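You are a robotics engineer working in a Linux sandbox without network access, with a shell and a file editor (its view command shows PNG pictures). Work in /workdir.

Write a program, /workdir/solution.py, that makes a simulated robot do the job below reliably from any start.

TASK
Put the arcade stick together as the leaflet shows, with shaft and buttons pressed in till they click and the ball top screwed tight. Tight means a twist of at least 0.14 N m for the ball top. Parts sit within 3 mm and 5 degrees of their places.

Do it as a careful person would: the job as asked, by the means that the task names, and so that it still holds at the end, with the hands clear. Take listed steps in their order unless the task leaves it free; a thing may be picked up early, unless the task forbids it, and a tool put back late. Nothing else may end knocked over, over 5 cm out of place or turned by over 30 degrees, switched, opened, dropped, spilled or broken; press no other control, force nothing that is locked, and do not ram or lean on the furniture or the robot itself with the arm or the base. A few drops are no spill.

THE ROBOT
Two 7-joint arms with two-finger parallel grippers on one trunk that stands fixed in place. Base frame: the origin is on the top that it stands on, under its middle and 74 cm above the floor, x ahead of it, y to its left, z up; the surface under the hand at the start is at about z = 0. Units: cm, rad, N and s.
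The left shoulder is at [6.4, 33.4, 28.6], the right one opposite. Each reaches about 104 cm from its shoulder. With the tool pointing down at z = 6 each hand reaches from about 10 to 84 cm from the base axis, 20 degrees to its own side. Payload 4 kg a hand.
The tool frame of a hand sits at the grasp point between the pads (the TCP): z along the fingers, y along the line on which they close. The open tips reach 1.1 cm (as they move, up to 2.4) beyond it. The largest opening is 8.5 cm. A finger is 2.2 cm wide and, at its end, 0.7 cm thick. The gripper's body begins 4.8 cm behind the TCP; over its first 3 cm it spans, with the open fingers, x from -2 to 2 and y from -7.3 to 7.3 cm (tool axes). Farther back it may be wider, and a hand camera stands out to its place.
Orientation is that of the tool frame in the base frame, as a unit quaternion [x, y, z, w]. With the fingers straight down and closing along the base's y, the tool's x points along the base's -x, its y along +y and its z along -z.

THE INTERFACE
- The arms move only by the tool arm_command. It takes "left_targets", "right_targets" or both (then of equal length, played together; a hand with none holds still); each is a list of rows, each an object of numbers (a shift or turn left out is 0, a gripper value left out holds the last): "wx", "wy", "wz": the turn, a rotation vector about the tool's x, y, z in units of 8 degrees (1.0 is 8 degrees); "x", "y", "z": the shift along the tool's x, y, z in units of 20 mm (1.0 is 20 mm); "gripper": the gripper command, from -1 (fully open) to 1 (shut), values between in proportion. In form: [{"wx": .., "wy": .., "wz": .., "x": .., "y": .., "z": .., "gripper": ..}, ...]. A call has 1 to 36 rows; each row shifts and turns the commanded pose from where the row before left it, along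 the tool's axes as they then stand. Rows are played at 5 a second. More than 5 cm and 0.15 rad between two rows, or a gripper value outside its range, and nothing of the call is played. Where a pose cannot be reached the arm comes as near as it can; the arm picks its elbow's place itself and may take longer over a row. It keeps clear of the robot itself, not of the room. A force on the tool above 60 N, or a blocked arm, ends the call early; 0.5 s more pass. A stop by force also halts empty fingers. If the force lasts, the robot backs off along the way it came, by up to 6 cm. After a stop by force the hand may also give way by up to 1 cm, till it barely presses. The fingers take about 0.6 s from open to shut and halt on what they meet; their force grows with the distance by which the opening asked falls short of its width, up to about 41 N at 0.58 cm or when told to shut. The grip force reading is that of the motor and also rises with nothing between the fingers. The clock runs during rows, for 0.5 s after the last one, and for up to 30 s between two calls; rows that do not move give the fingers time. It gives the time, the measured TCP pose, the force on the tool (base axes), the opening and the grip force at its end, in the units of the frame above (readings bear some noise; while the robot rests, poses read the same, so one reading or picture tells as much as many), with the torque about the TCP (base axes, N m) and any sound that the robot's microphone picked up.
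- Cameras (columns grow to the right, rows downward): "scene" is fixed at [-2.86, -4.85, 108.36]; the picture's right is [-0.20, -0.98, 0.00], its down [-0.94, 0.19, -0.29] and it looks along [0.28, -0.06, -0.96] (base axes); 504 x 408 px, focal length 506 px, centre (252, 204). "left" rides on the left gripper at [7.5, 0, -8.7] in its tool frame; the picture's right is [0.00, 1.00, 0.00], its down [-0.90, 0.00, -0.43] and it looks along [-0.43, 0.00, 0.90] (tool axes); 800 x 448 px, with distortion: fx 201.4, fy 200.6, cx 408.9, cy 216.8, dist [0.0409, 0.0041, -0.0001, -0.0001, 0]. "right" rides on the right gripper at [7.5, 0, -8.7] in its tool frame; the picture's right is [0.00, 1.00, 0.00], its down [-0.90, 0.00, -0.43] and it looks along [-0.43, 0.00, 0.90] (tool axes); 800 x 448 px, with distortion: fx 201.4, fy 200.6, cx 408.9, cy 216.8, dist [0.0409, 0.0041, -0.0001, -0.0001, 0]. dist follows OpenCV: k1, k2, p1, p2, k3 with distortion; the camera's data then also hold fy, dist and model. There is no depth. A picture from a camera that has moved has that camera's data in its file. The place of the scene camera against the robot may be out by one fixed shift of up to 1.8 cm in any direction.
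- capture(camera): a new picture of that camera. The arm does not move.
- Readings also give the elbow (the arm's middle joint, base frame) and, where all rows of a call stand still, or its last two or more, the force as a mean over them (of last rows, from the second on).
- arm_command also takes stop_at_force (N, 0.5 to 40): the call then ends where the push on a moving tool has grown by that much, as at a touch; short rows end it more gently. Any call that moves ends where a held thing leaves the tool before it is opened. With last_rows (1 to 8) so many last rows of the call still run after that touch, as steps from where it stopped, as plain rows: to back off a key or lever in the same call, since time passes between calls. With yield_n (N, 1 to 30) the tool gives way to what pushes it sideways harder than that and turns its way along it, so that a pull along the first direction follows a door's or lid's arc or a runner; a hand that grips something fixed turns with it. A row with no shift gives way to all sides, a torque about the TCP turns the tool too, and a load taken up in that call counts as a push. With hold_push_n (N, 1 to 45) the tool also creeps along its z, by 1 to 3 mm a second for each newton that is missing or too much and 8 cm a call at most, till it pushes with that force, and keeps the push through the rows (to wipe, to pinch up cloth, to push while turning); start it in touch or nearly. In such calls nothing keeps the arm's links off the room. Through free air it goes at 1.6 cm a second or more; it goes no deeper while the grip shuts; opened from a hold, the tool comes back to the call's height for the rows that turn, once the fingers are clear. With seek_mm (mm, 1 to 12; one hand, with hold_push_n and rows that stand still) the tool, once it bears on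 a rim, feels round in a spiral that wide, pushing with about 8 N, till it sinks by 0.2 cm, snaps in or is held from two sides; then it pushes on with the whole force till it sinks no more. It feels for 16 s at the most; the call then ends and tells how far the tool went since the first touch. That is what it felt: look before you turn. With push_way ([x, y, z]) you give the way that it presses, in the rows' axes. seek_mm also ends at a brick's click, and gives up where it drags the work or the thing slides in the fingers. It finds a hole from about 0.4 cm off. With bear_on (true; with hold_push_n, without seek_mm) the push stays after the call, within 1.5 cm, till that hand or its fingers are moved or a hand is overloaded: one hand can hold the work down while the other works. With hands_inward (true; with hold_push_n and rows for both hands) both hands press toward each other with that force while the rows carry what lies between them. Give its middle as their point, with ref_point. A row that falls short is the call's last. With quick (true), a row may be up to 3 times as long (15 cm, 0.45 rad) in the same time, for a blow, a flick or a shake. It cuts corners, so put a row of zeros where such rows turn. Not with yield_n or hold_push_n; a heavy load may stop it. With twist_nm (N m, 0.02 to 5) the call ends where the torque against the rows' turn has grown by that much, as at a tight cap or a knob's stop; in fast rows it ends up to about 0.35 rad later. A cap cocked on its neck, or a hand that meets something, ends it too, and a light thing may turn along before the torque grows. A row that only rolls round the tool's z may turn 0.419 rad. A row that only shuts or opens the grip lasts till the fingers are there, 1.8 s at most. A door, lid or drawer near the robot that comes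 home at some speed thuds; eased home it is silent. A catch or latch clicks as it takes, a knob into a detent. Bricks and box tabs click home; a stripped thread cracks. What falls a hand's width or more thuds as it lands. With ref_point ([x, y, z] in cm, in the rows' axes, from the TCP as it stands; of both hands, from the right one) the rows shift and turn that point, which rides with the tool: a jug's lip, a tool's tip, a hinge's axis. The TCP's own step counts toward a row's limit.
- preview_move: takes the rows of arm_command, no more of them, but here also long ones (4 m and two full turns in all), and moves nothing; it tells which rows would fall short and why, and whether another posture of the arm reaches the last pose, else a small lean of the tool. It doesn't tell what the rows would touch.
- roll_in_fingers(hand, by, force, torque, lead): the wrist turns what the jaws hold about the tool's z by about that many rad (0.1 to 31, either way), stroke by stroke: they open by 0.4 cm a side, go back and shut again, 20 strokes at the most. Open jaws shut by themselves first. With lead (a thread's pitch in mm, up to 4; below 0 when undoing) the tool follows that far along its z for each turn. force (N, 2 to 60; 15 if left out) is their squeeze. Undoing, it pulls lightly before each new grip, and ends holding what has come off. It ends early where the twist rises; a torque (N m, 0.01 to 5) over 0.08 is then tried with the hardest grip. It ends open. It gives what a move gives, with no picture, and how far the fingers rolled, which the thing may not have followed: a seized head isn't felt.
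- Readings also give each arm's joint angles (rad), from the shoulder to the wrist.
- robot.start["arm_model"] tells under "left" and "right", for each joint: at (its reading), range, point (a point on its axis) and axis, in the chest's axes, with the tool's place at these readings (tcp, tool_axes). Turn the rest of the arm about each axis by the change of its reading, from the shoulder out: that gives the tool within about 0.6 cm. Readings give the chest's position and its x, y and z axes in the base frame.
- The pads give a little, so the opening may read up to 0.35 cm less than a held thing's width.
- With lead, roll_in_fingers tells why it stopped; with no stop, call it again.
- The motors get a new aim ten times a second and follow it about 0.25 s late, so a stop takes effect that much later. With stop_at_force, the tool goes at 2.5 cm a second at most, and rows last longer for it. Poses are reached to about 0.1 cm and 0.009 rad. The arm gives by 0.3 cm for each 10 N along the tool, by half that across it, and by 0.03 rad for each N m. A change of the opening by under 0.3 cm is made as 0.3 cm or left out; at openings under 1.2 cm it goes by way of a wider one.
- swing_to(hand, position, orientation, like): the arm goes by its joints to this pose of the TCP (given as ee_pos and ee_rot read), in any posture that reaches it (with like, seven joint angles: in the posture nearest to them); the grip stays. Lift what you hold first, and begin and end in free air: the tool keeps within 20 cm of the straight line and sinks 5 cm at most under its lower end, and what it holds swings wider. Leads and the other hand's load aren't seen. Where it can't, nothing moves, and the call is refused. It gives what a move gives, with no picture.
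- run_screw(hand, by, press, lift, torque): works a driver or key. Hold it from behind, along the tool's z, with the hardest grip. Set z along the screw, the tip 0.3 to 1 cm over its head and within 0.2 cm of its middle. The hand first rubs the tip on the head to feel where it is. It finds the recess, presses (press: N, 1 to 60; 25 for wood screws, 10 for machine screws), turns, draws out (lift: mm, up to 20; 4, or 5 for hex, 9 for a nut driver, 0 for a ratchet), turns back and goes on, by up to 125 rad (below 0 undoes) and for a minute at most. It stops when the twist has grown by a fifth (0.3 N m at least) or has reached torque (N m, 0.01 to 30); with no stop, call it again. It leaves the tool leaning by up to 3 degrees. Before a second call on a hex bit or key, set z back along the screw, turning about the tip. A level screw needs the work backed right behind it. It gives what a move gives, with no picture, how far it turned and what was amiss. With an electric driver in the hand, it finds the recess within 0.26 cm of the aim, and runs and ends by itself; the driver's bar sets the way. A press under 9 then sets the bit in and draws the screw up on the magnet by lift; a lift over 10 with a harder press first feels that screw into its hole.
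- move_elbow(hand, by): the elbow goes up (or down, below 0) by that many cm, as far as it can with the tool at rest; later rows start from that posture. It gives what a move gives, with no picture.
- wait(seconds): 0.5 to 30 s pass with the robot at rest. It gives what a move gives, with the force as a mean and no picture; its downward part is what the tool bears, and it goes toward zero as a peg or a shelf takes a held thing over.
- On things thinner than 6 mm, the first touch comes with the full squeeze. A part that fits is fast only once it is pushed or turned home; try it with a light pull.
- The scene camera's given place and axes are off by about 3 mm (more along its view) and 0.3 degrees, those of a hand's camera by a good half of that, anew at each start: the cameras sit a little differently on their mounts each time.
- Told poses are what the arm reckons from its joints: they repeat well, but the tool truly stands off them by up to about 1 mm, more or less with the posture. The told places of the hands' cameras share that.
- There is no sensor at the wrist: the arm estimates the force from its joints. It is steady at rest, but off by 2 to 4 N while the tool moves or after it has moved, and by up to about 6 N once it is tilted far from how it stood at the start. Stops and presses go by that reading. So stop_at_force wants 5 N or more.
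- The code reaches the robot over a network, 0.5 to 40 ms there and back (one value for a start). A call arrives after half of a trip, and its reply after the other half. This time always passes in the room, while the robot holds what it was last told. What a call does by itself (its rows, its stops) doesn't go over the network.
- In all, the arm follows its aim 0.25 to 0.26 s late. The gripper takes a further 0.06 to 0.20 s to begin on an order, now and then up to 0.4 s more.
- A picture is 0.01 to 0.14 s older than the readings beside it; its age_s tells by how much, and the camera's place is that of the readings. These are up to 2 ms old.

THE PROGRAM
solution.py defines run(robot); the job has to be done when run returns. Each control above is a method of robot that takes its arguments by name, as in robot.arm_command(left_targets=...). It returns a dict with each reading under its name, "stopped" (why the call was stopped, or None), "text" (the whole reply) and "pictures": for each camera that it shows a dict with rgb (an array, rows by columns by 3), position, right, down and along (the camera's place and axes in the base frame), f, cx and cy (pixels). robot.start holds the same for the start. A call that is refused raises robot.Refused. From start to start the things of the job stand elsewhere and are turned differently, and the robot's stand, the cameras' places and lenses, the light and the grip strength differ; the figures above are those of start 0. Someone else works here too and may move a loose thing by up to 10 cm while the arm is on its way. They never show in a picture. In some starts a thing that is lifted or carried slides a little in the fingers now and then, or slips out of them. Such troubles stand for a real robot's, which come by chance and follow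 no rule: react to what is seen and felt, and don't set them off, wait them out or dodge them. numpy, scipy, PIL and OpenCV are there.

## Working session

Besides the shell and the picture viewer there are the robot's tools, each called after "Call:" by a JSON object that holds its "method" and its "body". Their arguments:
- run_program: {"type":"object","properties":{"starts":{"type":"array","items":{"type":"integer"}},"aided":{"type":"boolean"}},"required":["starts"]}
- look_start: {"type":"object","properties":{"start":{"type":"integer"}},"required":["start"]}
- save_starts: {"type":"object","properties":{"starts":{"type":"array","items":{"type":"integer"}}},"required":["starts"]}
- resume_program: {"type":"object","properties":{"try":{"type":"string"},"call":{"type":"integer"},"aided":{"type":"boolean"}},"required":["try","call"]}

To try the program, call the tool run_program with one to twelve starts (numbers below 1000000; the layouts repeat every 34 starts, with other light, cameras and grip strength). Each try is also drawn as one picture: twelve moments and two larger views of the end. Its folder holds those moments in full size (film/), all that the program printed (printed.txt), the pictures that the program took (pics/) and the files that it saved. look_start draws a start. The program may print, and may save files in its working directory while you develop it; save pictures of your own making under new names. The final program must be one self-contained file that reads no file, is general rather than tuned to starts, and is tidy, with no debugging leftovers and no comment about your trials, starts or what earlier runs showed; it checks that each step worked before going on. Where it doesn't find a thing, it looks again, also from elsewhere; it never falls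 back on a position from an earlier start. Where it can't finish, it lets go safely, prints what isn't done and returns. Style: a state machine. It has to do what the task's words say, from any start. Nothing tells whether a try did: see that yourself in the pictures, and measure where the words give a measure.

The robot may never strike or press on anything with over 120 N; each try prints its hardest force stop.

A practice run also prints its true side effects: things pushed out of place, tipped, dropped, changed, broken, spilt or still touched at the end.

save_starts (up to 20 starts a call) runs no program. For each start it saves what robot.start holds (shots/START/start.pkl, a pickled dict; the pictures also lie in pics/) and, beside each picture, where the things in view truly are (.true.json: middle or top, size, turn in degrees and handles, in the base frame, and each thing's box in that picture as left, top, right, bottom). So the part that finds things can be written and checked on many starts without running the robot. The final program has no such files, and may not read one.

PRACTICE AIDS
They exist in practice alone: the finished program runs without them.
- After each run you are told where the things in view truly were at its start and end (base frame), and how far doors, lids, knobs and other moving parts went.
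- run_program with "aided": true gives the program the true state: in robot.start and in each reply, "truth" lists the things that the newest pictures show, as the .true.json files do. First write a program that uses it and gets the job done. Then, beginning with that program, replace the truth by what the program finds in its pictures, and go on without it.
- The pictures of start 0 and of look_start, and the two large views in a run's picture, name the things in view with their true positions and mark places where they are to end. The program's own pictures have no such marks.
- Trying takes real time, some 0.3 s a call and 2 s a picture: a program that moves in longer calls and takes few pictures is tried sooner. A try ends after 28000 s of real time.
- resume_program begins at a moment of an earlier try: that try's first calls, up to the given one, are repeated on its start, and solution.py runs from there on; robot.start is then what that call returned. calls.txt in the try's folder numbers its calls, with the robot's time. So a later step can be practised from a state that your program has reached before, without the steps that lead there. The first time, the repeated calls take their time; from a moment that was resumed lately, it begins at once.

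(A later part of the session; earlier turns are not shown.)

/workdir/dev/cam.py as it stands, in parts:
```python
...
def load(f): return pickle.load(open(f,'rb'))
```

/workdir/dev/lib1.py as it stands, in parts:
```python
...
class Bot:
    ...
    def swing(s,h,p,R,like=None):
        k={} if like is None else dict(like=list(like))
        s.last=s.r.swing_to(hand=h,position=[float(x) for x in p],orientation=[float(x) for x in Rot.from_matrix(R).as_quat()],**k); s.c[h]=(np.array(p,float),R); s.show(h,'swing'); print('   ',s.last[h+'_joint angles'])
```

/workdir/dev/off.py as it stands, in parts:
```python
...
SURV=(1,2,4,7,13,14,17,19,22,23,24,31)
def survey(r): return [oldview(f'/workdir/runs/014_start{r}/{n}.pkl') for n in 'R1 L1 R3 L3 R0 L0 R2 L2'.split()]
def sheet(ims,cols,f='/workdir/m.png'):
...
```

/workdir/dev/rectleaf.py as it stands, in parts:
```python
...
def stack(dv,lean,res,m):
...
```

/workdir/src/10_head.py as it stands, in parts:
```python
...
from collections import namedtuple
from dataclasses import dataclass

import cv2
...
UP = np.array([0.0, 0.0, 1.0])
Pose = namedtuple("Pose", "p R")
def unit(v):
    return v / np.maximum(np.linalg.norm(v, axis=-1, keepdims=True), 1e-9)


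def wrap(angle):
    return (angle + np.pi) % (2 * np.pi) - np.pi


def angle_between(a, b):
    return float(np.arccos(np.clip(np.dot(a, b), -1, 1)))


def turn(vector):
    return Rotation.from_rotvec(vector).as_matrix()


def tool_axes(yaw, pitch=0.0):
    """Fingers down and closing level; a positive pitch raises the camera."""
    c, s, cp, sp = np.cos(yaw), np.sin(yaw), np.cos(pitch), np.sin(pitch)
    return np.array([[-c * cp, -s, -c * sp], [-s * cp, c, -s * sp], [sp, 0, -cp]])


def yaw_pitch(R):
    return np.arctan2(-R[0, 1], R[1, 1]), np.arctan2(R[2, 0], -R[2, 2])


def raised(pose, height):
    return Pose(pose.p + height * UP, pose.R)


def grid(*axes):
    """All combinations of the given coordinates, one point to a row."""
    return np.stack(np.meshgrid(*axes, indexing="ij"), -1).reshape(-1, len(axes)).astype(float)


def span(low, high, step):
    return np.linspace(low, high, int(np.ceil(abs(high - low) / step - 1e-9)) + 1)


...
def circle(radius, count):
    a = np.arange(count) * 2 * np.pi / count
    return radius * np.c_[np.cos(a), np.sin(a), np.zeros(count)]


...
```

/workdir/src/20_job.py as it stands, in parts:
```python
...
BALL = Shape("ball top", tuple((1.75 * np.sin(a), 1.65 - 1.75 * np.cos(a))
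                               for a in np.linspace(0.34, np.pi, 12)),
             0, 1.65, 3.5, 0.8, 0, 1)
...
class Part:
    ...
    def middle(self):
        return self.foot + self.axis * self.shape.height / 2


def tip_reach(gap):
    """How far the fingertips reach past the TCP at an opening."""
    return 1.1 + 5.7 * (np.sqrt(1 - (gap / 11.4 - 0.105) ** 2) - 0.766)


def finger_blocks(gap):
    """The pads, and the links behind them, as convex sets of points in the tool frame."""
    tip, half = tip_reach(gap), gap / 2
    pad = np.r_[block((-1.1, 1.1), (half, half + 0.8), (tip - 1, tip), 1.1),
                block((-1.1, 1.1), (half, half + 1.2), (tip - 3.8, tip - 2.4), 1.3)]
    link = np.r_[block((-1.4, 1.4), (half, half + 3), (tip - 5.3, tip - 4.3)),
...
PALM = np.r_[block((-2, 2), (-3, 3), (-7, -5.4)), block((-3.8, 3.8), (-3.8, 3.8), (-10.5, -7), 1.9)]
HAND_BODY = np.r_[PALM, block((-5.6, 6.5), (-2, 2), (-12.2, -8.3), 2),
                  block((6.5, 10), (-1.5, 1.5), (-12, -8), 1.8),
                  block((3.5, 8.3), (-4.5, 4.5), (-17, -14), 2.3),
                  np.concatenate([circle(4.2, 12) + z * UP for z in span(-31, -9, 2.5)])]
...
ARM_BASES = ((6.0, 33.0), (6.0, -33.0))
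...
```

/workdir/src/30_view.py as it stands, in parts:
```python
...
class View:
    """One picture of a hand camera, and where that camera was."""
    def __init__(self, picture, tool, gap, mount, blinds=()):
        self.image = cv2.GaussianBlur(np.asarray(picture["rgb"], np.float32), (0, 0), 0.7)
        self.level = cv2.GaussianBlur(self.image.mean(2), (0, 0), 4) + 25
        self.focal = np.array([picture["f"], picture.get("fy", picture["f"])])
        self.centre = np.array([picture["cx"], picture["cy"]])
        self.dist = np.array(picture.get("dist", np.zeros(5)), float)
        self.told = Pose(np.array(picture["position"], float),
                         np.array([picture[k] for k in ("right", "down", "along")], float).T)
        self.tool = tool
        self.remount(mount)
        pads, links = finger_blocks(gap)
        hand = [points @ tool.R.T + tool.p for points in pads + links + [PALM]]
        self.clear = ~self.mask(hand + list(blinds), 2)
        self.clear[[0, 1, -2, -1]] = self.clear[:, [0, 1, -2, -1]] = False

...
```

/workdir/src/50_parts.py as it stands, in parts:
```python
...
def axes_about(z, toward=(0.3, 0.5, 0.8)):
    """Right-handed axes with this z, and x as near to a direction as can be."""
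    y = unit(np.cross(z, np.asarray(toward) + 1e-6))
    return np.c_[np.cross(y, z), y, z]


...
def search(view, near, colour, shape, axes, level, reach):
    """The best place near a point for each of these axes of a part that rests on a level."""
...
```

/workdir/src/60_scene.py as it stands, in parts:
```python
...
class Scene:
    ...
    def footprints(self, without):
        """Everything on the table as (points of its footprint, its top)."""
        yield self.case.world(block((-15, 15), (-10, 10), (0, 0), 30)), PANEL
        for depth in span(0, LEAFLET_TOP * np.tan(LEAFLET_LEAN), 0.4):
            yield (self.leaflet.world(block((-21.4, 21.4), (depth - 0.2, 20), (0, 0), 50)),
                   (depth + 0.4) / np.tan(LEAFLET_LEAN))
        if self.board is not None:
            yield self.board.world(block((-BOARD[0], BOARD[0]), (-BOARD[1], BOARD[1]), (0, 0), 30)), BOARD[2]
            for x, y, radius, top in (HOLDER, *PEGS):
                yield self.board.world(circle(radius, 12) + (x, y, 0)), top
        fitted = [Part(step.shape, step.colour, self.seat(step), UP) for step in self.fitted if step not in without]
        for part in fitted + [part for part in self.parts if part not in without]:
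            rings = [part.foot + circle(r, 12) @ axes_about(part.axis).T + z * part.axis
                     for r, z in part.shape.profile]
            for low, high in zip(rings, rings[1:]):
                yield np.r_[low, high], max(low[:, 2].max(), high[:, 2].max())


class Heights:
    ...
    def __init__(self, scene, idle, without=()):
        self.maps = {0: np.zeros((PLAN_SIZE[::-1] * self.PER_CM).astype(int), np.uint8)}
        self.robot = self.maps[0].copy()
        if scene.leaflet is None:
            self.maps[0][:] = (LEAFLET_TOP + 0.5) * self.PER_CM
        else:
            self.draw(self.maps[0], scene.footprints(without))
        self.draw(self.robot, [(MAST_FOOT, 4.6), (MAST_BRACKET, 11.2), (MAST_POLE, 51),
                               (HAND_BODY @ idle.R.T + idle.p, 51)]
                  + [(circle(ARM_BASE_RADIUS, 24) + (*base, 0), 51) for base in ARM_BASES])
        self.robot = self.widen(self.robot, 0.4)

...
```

```bash
cd /workdir; python - <<'E'
import re
s=open('src/10_head.py').read()
s=s.replace('''    c, s, cp, sp = np.cos(yaw), np.sin(yaw), np.cos(pitch), np.sin(pitch)
    return np.array([[-c * cp, -s, -c * sp], [-s * cp, c, -s * sp], [sp, 0, -cp]])
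''','''    c, s, cp, sp = np.broadcast_arrays(np.cos(yaw), np.sin(yaw), np.cos(pitch), np.sin(pitch))
    return np.stack([-c * cp, -s, -c * sp, -s * cp, c, -s * sp, sp, 0 * c, -cp], -1).reshape(*c.shape, 3, 3)
''')
s=s.replace('''    return float(np.arccos(np.clip(np.dot(a, b), -1, 1)))
''','''    return np.arccos(np.clip(np.sum(a * b, -1), -1, 1))
''')
s=s.replace('''def grid(*axes):''','''def carried(points, pose):
    """Where points of the tool frame are at a pose, or at each of a row of poses."""
    return points @ np.swapaxes(pose.R, -1, -2) + pose.p[..., None, :]


def grid(*axes):''')
s=s.replace("from dataclasses import dataclass\n","from dataclasses import dataclass, replace\nfrom enum import Enum, auto\n")
open('src/10_head.py','w').write(s)
s=open('src/20_job.py').read()
s=s.replace('''        return self.foot + self.axis * self.shape.height / 2

''','''        return self.foot + self.axis * self.shape.height / 2

    def rings(self):
        """Circles of points round the part, from its foot to its top."""
        return [self.foot + circle(r, 12) @ axes_about(self.axis).T + z * self.axis for r, z in self.shape.profile]

    def in_tool(self, pose):
        return replace(self, foot=(self.foot - pose.p) @ pose.R, axis=self.axis @ pose.R)

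    def in_base(self, pose):
        return replace(self, foot=pose.p + pose.R @ self.foot, axis=pose.R @ self.axis)

''',1)
open('src/20_job.py','w').write(s)
s=open('src/60_scene.py').read()
s=s.replace('''            rings = [part.foot + circle(r, 12) @ axes_about(part.axis).T + z * part.axis
                     for r, z in part.shape.profile]
''','''            rings = part.rings()
''')
s=s.replace("(HAND_BODY @ idle.R.T + idle.p, 51)","(carried(HAND_BODY, idle), 51)")
open('src/60_scene.py','w').write(s)
s=open('src/30_view.py').read()
s=s.replace("hand = [points @ tool.R.T + tool.p for points in pads + links + [PALM]]","hand = [carried(points, tool) for points in pads + links + [PALM]]")
open('src/30_view.py','w').write(s)
# move axes_about to the geometry section
s=open('src/50_parts.py').read()
m=re.search(r'def axes_about.*?\n\n\n',s,re.S); f=m.group(0)
open('src/50_parts.py','w').write(s.replace(f,''))
s=open('src/10_head.py').read()
s=s.replace('def tool_axes(',f+'def tool_axes(',1); open('src/10_head.py','w').write(s)
E
cat > src/70_plan.py <<'E'
# -------------------------------------------------- planning grips and paths

UPPER_ARM, FOREARM, WRIST_TO_TCP = 42.08, 31.43, 31.0
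SHOULDERS = {"left": np.array([*ARM_BASES[0], 28.6]), "right": np.array([*ARM_BASES[1], 28.6])}
YAWS = np.radians(np.arange(0, 360, 15))
PITCHES = np.radians(np.arange(-50, 61, 5))
LOOK_HEIGHT = 10.0      # of the first look at a part, over the pose that grips it

Grip = namedtuple("Grip", "cost hand pose opening")
Placing = namedtuple("Placing", "cost pose")


def strain(hand, pose, most_twist=2.7):
    """How near poses bring an arm to the ends of its joints; beyond 1 they are out of reach."""
    wrist = pose.p - WRIST_TO_TCP * pose.R[..., 2] - SHOULDERS[hand]
    distance, outward = np.linalg.norm(wrist, axis=-1), unit(wrist * (1, 1, 0))
    at_wrist = (distance ** 2 + FOREARM ** 2 - UPPER_ARM ** 2) / (2 * distance * FOREARM)
    slope = (np.arcsin(wrist[..., 2] / distance) - np.arccos(np.clip(at_wrist, -1, 1)))[..., None]
    forearm = outward * np.cos(slope) + UP * np.sin(slope)
    hinge = unit(np.cross(forearm, pose.R[..., 2]))
    return np.max([np.abs(distance - 48.5) / 23,
                   np.abs(np.arctan2(outward[..., 1], outward[..., 0])) / 2.6,
                   np.abs(angle_between(forearm, pose.R[..., 2]) - 1.08) / 0.86,
                   angle_between(hinge, np.cross(UP, outward)) / 1.3,
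                   angle_between(hinge, -pose.R[..., 1]) / most_twist], 0)


def hand_points(*gaps):
    """The pads and the rest of the hand at some openings."""
    pads, links = zip(*map(finger_blocks, gaps))
    return np.concatenate(sum(pads, [])), np.concatenate(sum(links, [HAND_BODY]))


def pose_costs(hand, poses, gaps, heights, most_twist=2.7):
    """How awkward and how cramped each of a row of poses is; infinite where it won't do."""
    worst = np.maximum(strain(hand, poses, most_twist), strain(hand, raised(poses, LOOK_HEIGHT), most_twist))
    costs = np.where(worst < 1, 2 * worst ** 4, np.inf)
    pads, rest = hand_points(*gaps)
    for points, margin, room, cost in ((pads, 0.2, 0.15, np.inf), (rest, 0.8, 0.4, np.inf), (pads, 0.6, 0.15, 2.0),
                                       (pads, 1.2, 0.15, 0.6), (rest, 2.0, 0.8, 1.0)):
        left = np.flatnonzero(np.isfinite(costs))
        costs[left[heights.room(carried(points, Pose(poses.p[left], poses.R[left])), margin) < room]] += cost
    return costs


def slant(axis):
    """The pitch of the tool at which a held part with this axis stands upright."""
    return np.arctan2(axis[..., 0], -axis[..., 2])


def grips(hand, part, heights):
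    """All the ways in which a hand can take a part, closing level and across its axis."""
    shape, lean = part.shape, angle_between(part.axis, UP)
    if min(lean, np.pi - lean) < 0.05:
        yaws, pitches = grid(YAWS, PITCHES).T
    else:
        heading = np.arctan2(part.axis[1], part.axis[0])
        yaws, pitches = np.r_[grid([heading], np.r_[PITCHES, lean]), grid([heading + np.pi], np.r_[PITCHES, -lean])].T
    R, tip, found = tool_axes(yaws, pitches), tip_reach(shape.width), []
    for aside, bite, extra in ((0, shape.bite, 0), (0.75, 0.3, 1.5)):
        touch = np.c_[-aside * np.sign(pitches), 0 * pitches, tip - bite + 0 * pitches]
        poses = Pose(part.foot + shape.grip * part.axis - np.einsum("nij,nj->ni", R, touch), R)
        tips = (carried(hand_points(shape.width)[0], poses) - part.foot) @ part.axis
        unfit = (tips.min(1) < shape.floor) | (np.abs(pitches) < 0.15 * aside) | (np.abs(pitches) > 1.1)
        for slack, tight in ((2.2, 0), (1.2, 1.2)):
            costs = pose_costs(hand, poses, (shape.width, shape.width + slack), heights)
            costs += np.where(unfit, np.inf, extra + tight + 3 * np.abs(pitches))
            found += [Grip(costs[k], hand, Pose(poses.p[k], R[k]), shape.width + slack)
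                      for k in np.flatnonzero(np.isfinite(costs))]
    return found


def release_gap(shape):
    return shape.width + 0.9


def placing(hand, load, feet, pitch, heights, now=None):
    """The best pose of this pitch that brings the foot of a held part to one of some places."""
    yaws = YAWS if now is None else np.r_[YAWS, yaw_pitch(now.R)[0]]
    R = np.tile(tool_axes(yaws, pitch), (len(feet), 1, 1))
    poses = Pose(np.repeat(feet, len(yaws), 0) - R @ load.foot, R)
    costs = pose_costs(hand, poses, (load.shape.width, release_gap(load.shape)), heights,
                       1.8 if load.shape is BALL else 2.7)
    if now is not None:
        costs += effort(hand, now, poses)
    best = np.argmin(costs)
    return Placing(costs[best], Pose(poses.p[best], R[best]))


def polar(hand, pose):
    """A pose as the wrist's distance and bearing from the shoulder, the height, the twist and the pitch."""
    wrist = pose.p - WRIST_TO_TCP * pose.R[..., 2] - SHOULDERS[hand]
    yaw, pitch = yaw_pitch(pose.R)
    bearing = np.arctan2(wrist[..., 1], wrist[..., 0])
    return np.stack([np.hypot(wrist[..., 0], wrist[..., 1]), bearing, pose.p[..., 2],
                     wrap(yaw - bearing - np.pi), pitch], -1)


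def effort(hand, start, goals):
    """A cost for the way from one pose to others, with a little extra for any turn at all."""
    change = np.abs(polar(hand, goals) - polar(hand, start))
    return change @ (0.01, 0.4, 0, 0.3, 0.3) + 0.3 * (change[..., 3:].sum(-1) > 0.12)


def line(start, goal):
    """A straight leg of a path, as a function from shares of the way to poses."""
    twist = Rotation.from_matrix(start.R.T @ goal.R).as_rotvec()
    return lambda t: Pose(start.p + t[:, None] * (goal.p - start.p), start.R @ turn(t[:, None] * twist))


def sweep(hand, start, goal, level=0.0, bulge=0.0):
    """A leg that takes the wrist round the shoulder, no lower than a level, and spares the last joint's stop."""
    a, b = polar(hand, start), polar(hand, goal)

    def leg(t):
        radius, bearing, z, twist, pitch = (a + t[:, None] * (b - a)).T
        R, z = tool_axes(twist + bearing + np.pi, pitch), np.maximum(z, level)
        rise = z + WRIST_TO_TCP * np.cos(pitch) - SHOULDERS[hand][2]
        radius = np.maximum(radius + bulge * np.sin(np.pi * t), np.sqrt(np.maximum(25 ** 2 - rise ** 2, 0)))
        wrist = SHOULDERS[hand] + np.c_[radius * np.cos(bearing), radius * np.sin(bearing), rise]
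        return Pose(wrist + WRIST_TO_TCP * R[..., 2], R)
    return leg


def route(hand, start, goal, body, heights):
    """Legs that go up, across and down, keeping a body of points clear; None where there is no way."""
    t, ways = span(0, 1, 1 / 80), []
    for bulge in (0, 5, -5, 10, -10, 16):
        poses = sweep(hand, start, goal, 0, bulge)(t)
        points = carried(body, poses)
        room = np.minimum(heights.room(points, 1.6), points[..., 2].min(1) - heights.loose)
        level = np.max(poses.p[:, 2] + 1.6 - room)
        across = sweep(hand, start, goal, level, bulge)
        poses = across(t)
        if level < 42:
            ways.append((max(strain(hand, poses).max(), 1.05), across, poses))
            if ways[-1][0] == 1.05:
                break
    if not ways:
        return None
    _, across, poses = min(ways, key=lambda way: way[0])
    return [line(start, Pose(poses.p[0], poses.R[0])), across, line(Pose(poses.p[-1], poses.R[-1]), goal)]


def paced(leg, step):
    """The poses of a leg, one to a row and at most a step apart; it begins and ends gently."""
    t = span(0, 1, 1 / 80)
    poses = leg(t)
    turns = Rotation.from_matrix(np.swapaxes(poses.R[:-1], 1, 2) @ poses.R[1:]).magnitude()
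    rows = np.r_[0, np.cumsum(np.maximum(np.linalg.norm(np.diff(poses.p, axis=0), axis=1) / step, turns / 0.13))]
    if rows[-1] < 0.05:
        return []
    paces = np.r_[0.45, np.ones(int(np.ceil(max(rows[-1] - 0.9, 0)))), 0.45]
    return [Pose(*pose) for pose in zip(*leg(np.interp(np.cumsum(paces) / paces.sum() * rows[-1], rows, t)))]


E
cat > src/80_arm.py <<'E'
# ------------------------------------------------------------ driving an arm


class Dropped(Exception):
    """The held part has left the fingers."""


class Blocked(Exception):
    """A move has met something, or has fallen short."""


class Stuck(Exception):
    """The job can't be taken any further."""


class Link:
    """The robot, with its newest readings and the clicks it has heard."""

    def __init__(self, robot):
        self.robot, self.readings, self.clicks = robot, robot.start, 0

    def call(self, control, **arguments):
        self.readings = getattr(self.robot, control)(**arguments)
        self.clicks += any(sound in str(self.readings.get("heard")) for sound in ("snap", "click"))
        return self.readings

    def play(self, rows, **options):
        """Play rows, given for each hand that is to move. Tells whether they ran to their end."""
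        count = max(map(len, rows.values()))
        rows = {hand: some + [{"x": 0.0}] * (count - len(some)) for hand, some in rows.items()}
        for first in range(0, count, 36):
            targets = {f"{hand}_targets": some[first:first + 36] for hand, some in rows.items()}
            if self.call("arm_command", **targets, **options)["stopped"]:
                return False
        return True


class Arm:
    """One arm with its gripper and its camera. Every move is reckoned from the measured pose."""

    def __init__(self, link, hand):
        self.link, self.hand = link, hand
        self.side = 1 if hand == "left" else -1
        self.home = Pose(np.array([32.0, 42.0 * self.side, 34.0]), tool_axes(self.side * np.pi / 2))
        self.mount = np.zeros(6)    # how the camera sits off its told place
        self.calibrated = False
        self.ground = None          # the table's tint in this camera
        self.load = None            # the held part, in the tool frame

    def read(self, name):
        return self.link.readings[f"{self.hand}_{name}"]

    @property
    def pose(self):
        return Pose(np.array(self.read("ee_pos"), float), Rotation.from_quat(self.read("ee_rot")).as_matrix())

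    @property
    def gap(self):
        return max(float(self.read("finger_gap")), 0.0)

    def look(self):
        picture = self.link.robot.capture(camera=self.hand)["pictures"][self.hand]
        return View(picture, self.pose, self.gap, self.mount)

    def rows(self, legs, step):
        poses = [self.pose] + [pose for leg in legs for pose in paced(leg, step)]
        changes = [np.r_[(b.p - a.p) @ a.R / 2, Rotation.from_matrix(a.R.T @ b.R).as_rotvec() / np.radians(8)]
                   for a, b in zip(poses, poses[1:])]
        return [dict(zip(("x", "y", "z", "wx", "wy", "wz"), change.tolist())) for change in changes]

    def play(self, rows, gap=None, **options):
        """Play rows, opening or shutting to a gap on the way. Tells whether they ran to their end."""
        rows = rows or [{}]
        if gap is not None:
            rows[-1 if len(rows) < 3 else 2]["gripper"] = float(np.clip(1 - gap / 4.25, -1, 1))
        ended = self.link.play({self.hand: [{"x": 0.0, **row} for row in rows]}, **options)
        if self.load is not None and self.gap < 0.45 * self.load.shape.width:
            raise Dropped
        return ended

    def follow(self, legs, goal, step=4.5, gap=None):
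        if not self.play(self.rows(legs, step), gap) or np.linalg.norm(self.pose.p - goal.p) > 1.5:
            raise Blocked

    def move(self, goal, step=2.5, gap=None):
        self.follow([line(self.pose, goal)], goal, step, gap)

    def travel(self, goal, heights, gap=None):
        """Go to a pose over everything on the table."""
        body = [*hand_points(self.gap, self.gap if gap is None else gap), *(self.load.rings() if self.load else ())]
        legs = route(self.hand, self.pose, goal, np.concatenate(body), heights)
        if legs is None:
            raise Blocked
        self.follow(legs, goal, gap=gap)

    def settle(self, goal, tolerance):
        """Creep to a pose till the readings lie within a tolerance of it, sideways."""
        for _ in range(4):
            pose = self.pose
            if np.linalg.norm((pose.p - goal.p)[:2]) < tolerance and angle_between(pose.R[:, 2], goal.R[:, 2]) < 0.012:
                break
            self.move(goal, 0.5)

    def lower(self, goal, force, step=0.5):
        """Go straight to a pose, but stop at a touch. Tells whether it got there untouched."""
        return self.play(self.rows([line(self.pose, goal)], step), stop_at_force=force)

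    def push(self, force, rows=4, **options):
        """Press straight down with a force."""
        self.play([{} for _ in range(rows)], hold_push_n=force, push_way=(-UP @ self.pose.R).tolist(), **options)

    def set_gap(self, gap):
        self.play([], gap)

    def swing_home(self):
        """Go to the resting pose by the joints, which also untangles the elbow."""
        self.link.call("swing_to", hand=self.hand, position=self.home.p.tolist(),
                       orientation=Rotation.from_matrix(self.home.R).as_quat().tolist(),
                       like=[-0.3 * self.side, 0.0, 0.0, 1.8, 0.0, 1.4, 1.9 * self.side])


E
python - <<'E'
s=open('/workdir/src/10_head.py').read()
s=s.replace("return np.arctan2(-R[0, 1], R[1, 1]), np.arctan2(R[2, 0], -R[2, 2])","return np.arctan2(-R[..., 0, 1], R[..., 1, 1]), np.arctan2(R[..., 2, 0], -R[..., 2, 2])")
open('/workdir/src/10_head.py','w').write(s)
import pickle
for n in ('L0','R0','L1','R1','L2','R2','L3','R3'):
  for r in (1,22):
    d=pickle.load(open(f'/workdir/runs/014_start{r}/{n}.pkl','rb')); h='left' if n[0]=='L' else 'right'; print(n,d['state'][h+'_joint angles'],d['state'][h+'_ee_pos'],d['state']['clock'])
E
ls /workdir/runs/014_start1/pics | head; cat /workdir/runs/014_start1/pics/*.json | head -c 800; df -h /workdir | tail -1
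```

```text
L0 [-0.049, -0.094, 0.262, 1.838, 0.023, 1.391, 1.874] [32.0, 41.99, 34.03] 17.1
L0 [-0.11, -0.087, 0.208, 1.834, 0.019, 1.395, 1.881] [31.98, 42.01, 34.0] 8.0
R0 [0.005, -0.091, 0.312, 1.836, 0.026, 1.396, 1.868] [32.05, -42.0, 34.0] 17.1
R0 [0.023, -0.093, 0.326, 1.838, 0.03, 1.396, 1.866] [32.02, -42.0, 33.99] 8.0
L1 [0.387, 0.106, -0.283, 1.646, 0.031, 1.393, 0.894] [34.04, 12.06, 34.01] 19.9
L1 [0.34, 0.112, -0.332, 1.641, 0.035, 1.396, 0.892] [34.09, 12.08, 34.02] 10.8
R1 [0.531, 0.07, -0.065, 1.679, 0.002, 1.391, 0.972] [33.96, -14.0, 34.0] 22.6
R1 [0.545, 0.07, -0.045, 1.681, 0.0, 1.391, 0.979] [34.04, -14.09, 33.95] 13.6
L2 [-0.08, 0.262, -0.009, 1.445, 0.002, 1.431, 1.639] [48.02, 35.9, 33.96] 22.6
L2 [-0.063, 0.265, 0.016, 1.44, -0.003, 1.438, 1.648] [48.07, 35.99, 34.05] 13.6
R2 [0.0, 0.284, 0.298, 1.422, -0.086, 1.449, 1.866] [48.0, -41.97, 34.01] 19.9
R2 [0.014, 0.286, 0.316, 1.421, -0.089, 1.449, 1.871] [48.05, -42.0, 34.0] 10.8
L3 [0.26, -0.335, -0.466, 1.974, -0.15, 1.477, 1.407] [16.1, 16.93, 34.02] 25.6
L3 [0.283, -0.337, -0.452, 1.979, -0.147, 1.471, 1.398] [16.0, 16.97, 33.94] 16.7
R3 [0.635, -0.365, -0.159, 2.023, -0.054, 1.478, 1.312] [16.03, -20.0, 33.97] 25.6
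R3 [0.653, -0.365, -0.152, 2.023, -0.051, 1.478, 1.306] [15.99, -19.96, 34.02] 16.7
000_left.json
000_left.png
000_right.json
000_right.png
000_scene.json
000_scene.png
004_left.json
004_left.png
005_right.json
005_right.png
{"position": [46.74, -4.61, 37.62], "right": [-0.0004, 1.0, 0.0009], "down": [0.9024, 0.0, 0.431], "along": [0.431, 0.001, -0.9024], "f": 201.4, "cx": 408.9, "cy": 216.8, "fy": 200.6, "dist": [0.0409, 0.0041, -0.0001, -0.0001, 0], "model": "radial", "age_s": 0.122}{"position": [33.7, -45.57, 41.66], "right": [-0.0001, 1.0, 0.0006], "down": [0.9021, -0.0001, 0.4315], "along": [0.4315, 0.0006, -0.9021], "f": 201.4, "cx": 408.9, "cy": 216.8, "fy": 200.6, "dist": [0.0409, 0.0041, -0.0001, -0.0001, 0], "model": "radial", "age_s": 0.105}{"position": [1.68, 8.05, 102.14], "right": [-0.7328, -0.6804, 0.0], "down": [-0.621, 0.6688, -0.4086], "along": [0.278, -0.2995, -0.9127], "f": 460.3, "cx": 252.0, "cy": 204.0, "age_s": 0.102}{"position": [32.03, 34.49, 42.75], "right": [-1.0, -0.0023, -0.0032],/dev/vda        252G  2.1G   80G   3% /
```

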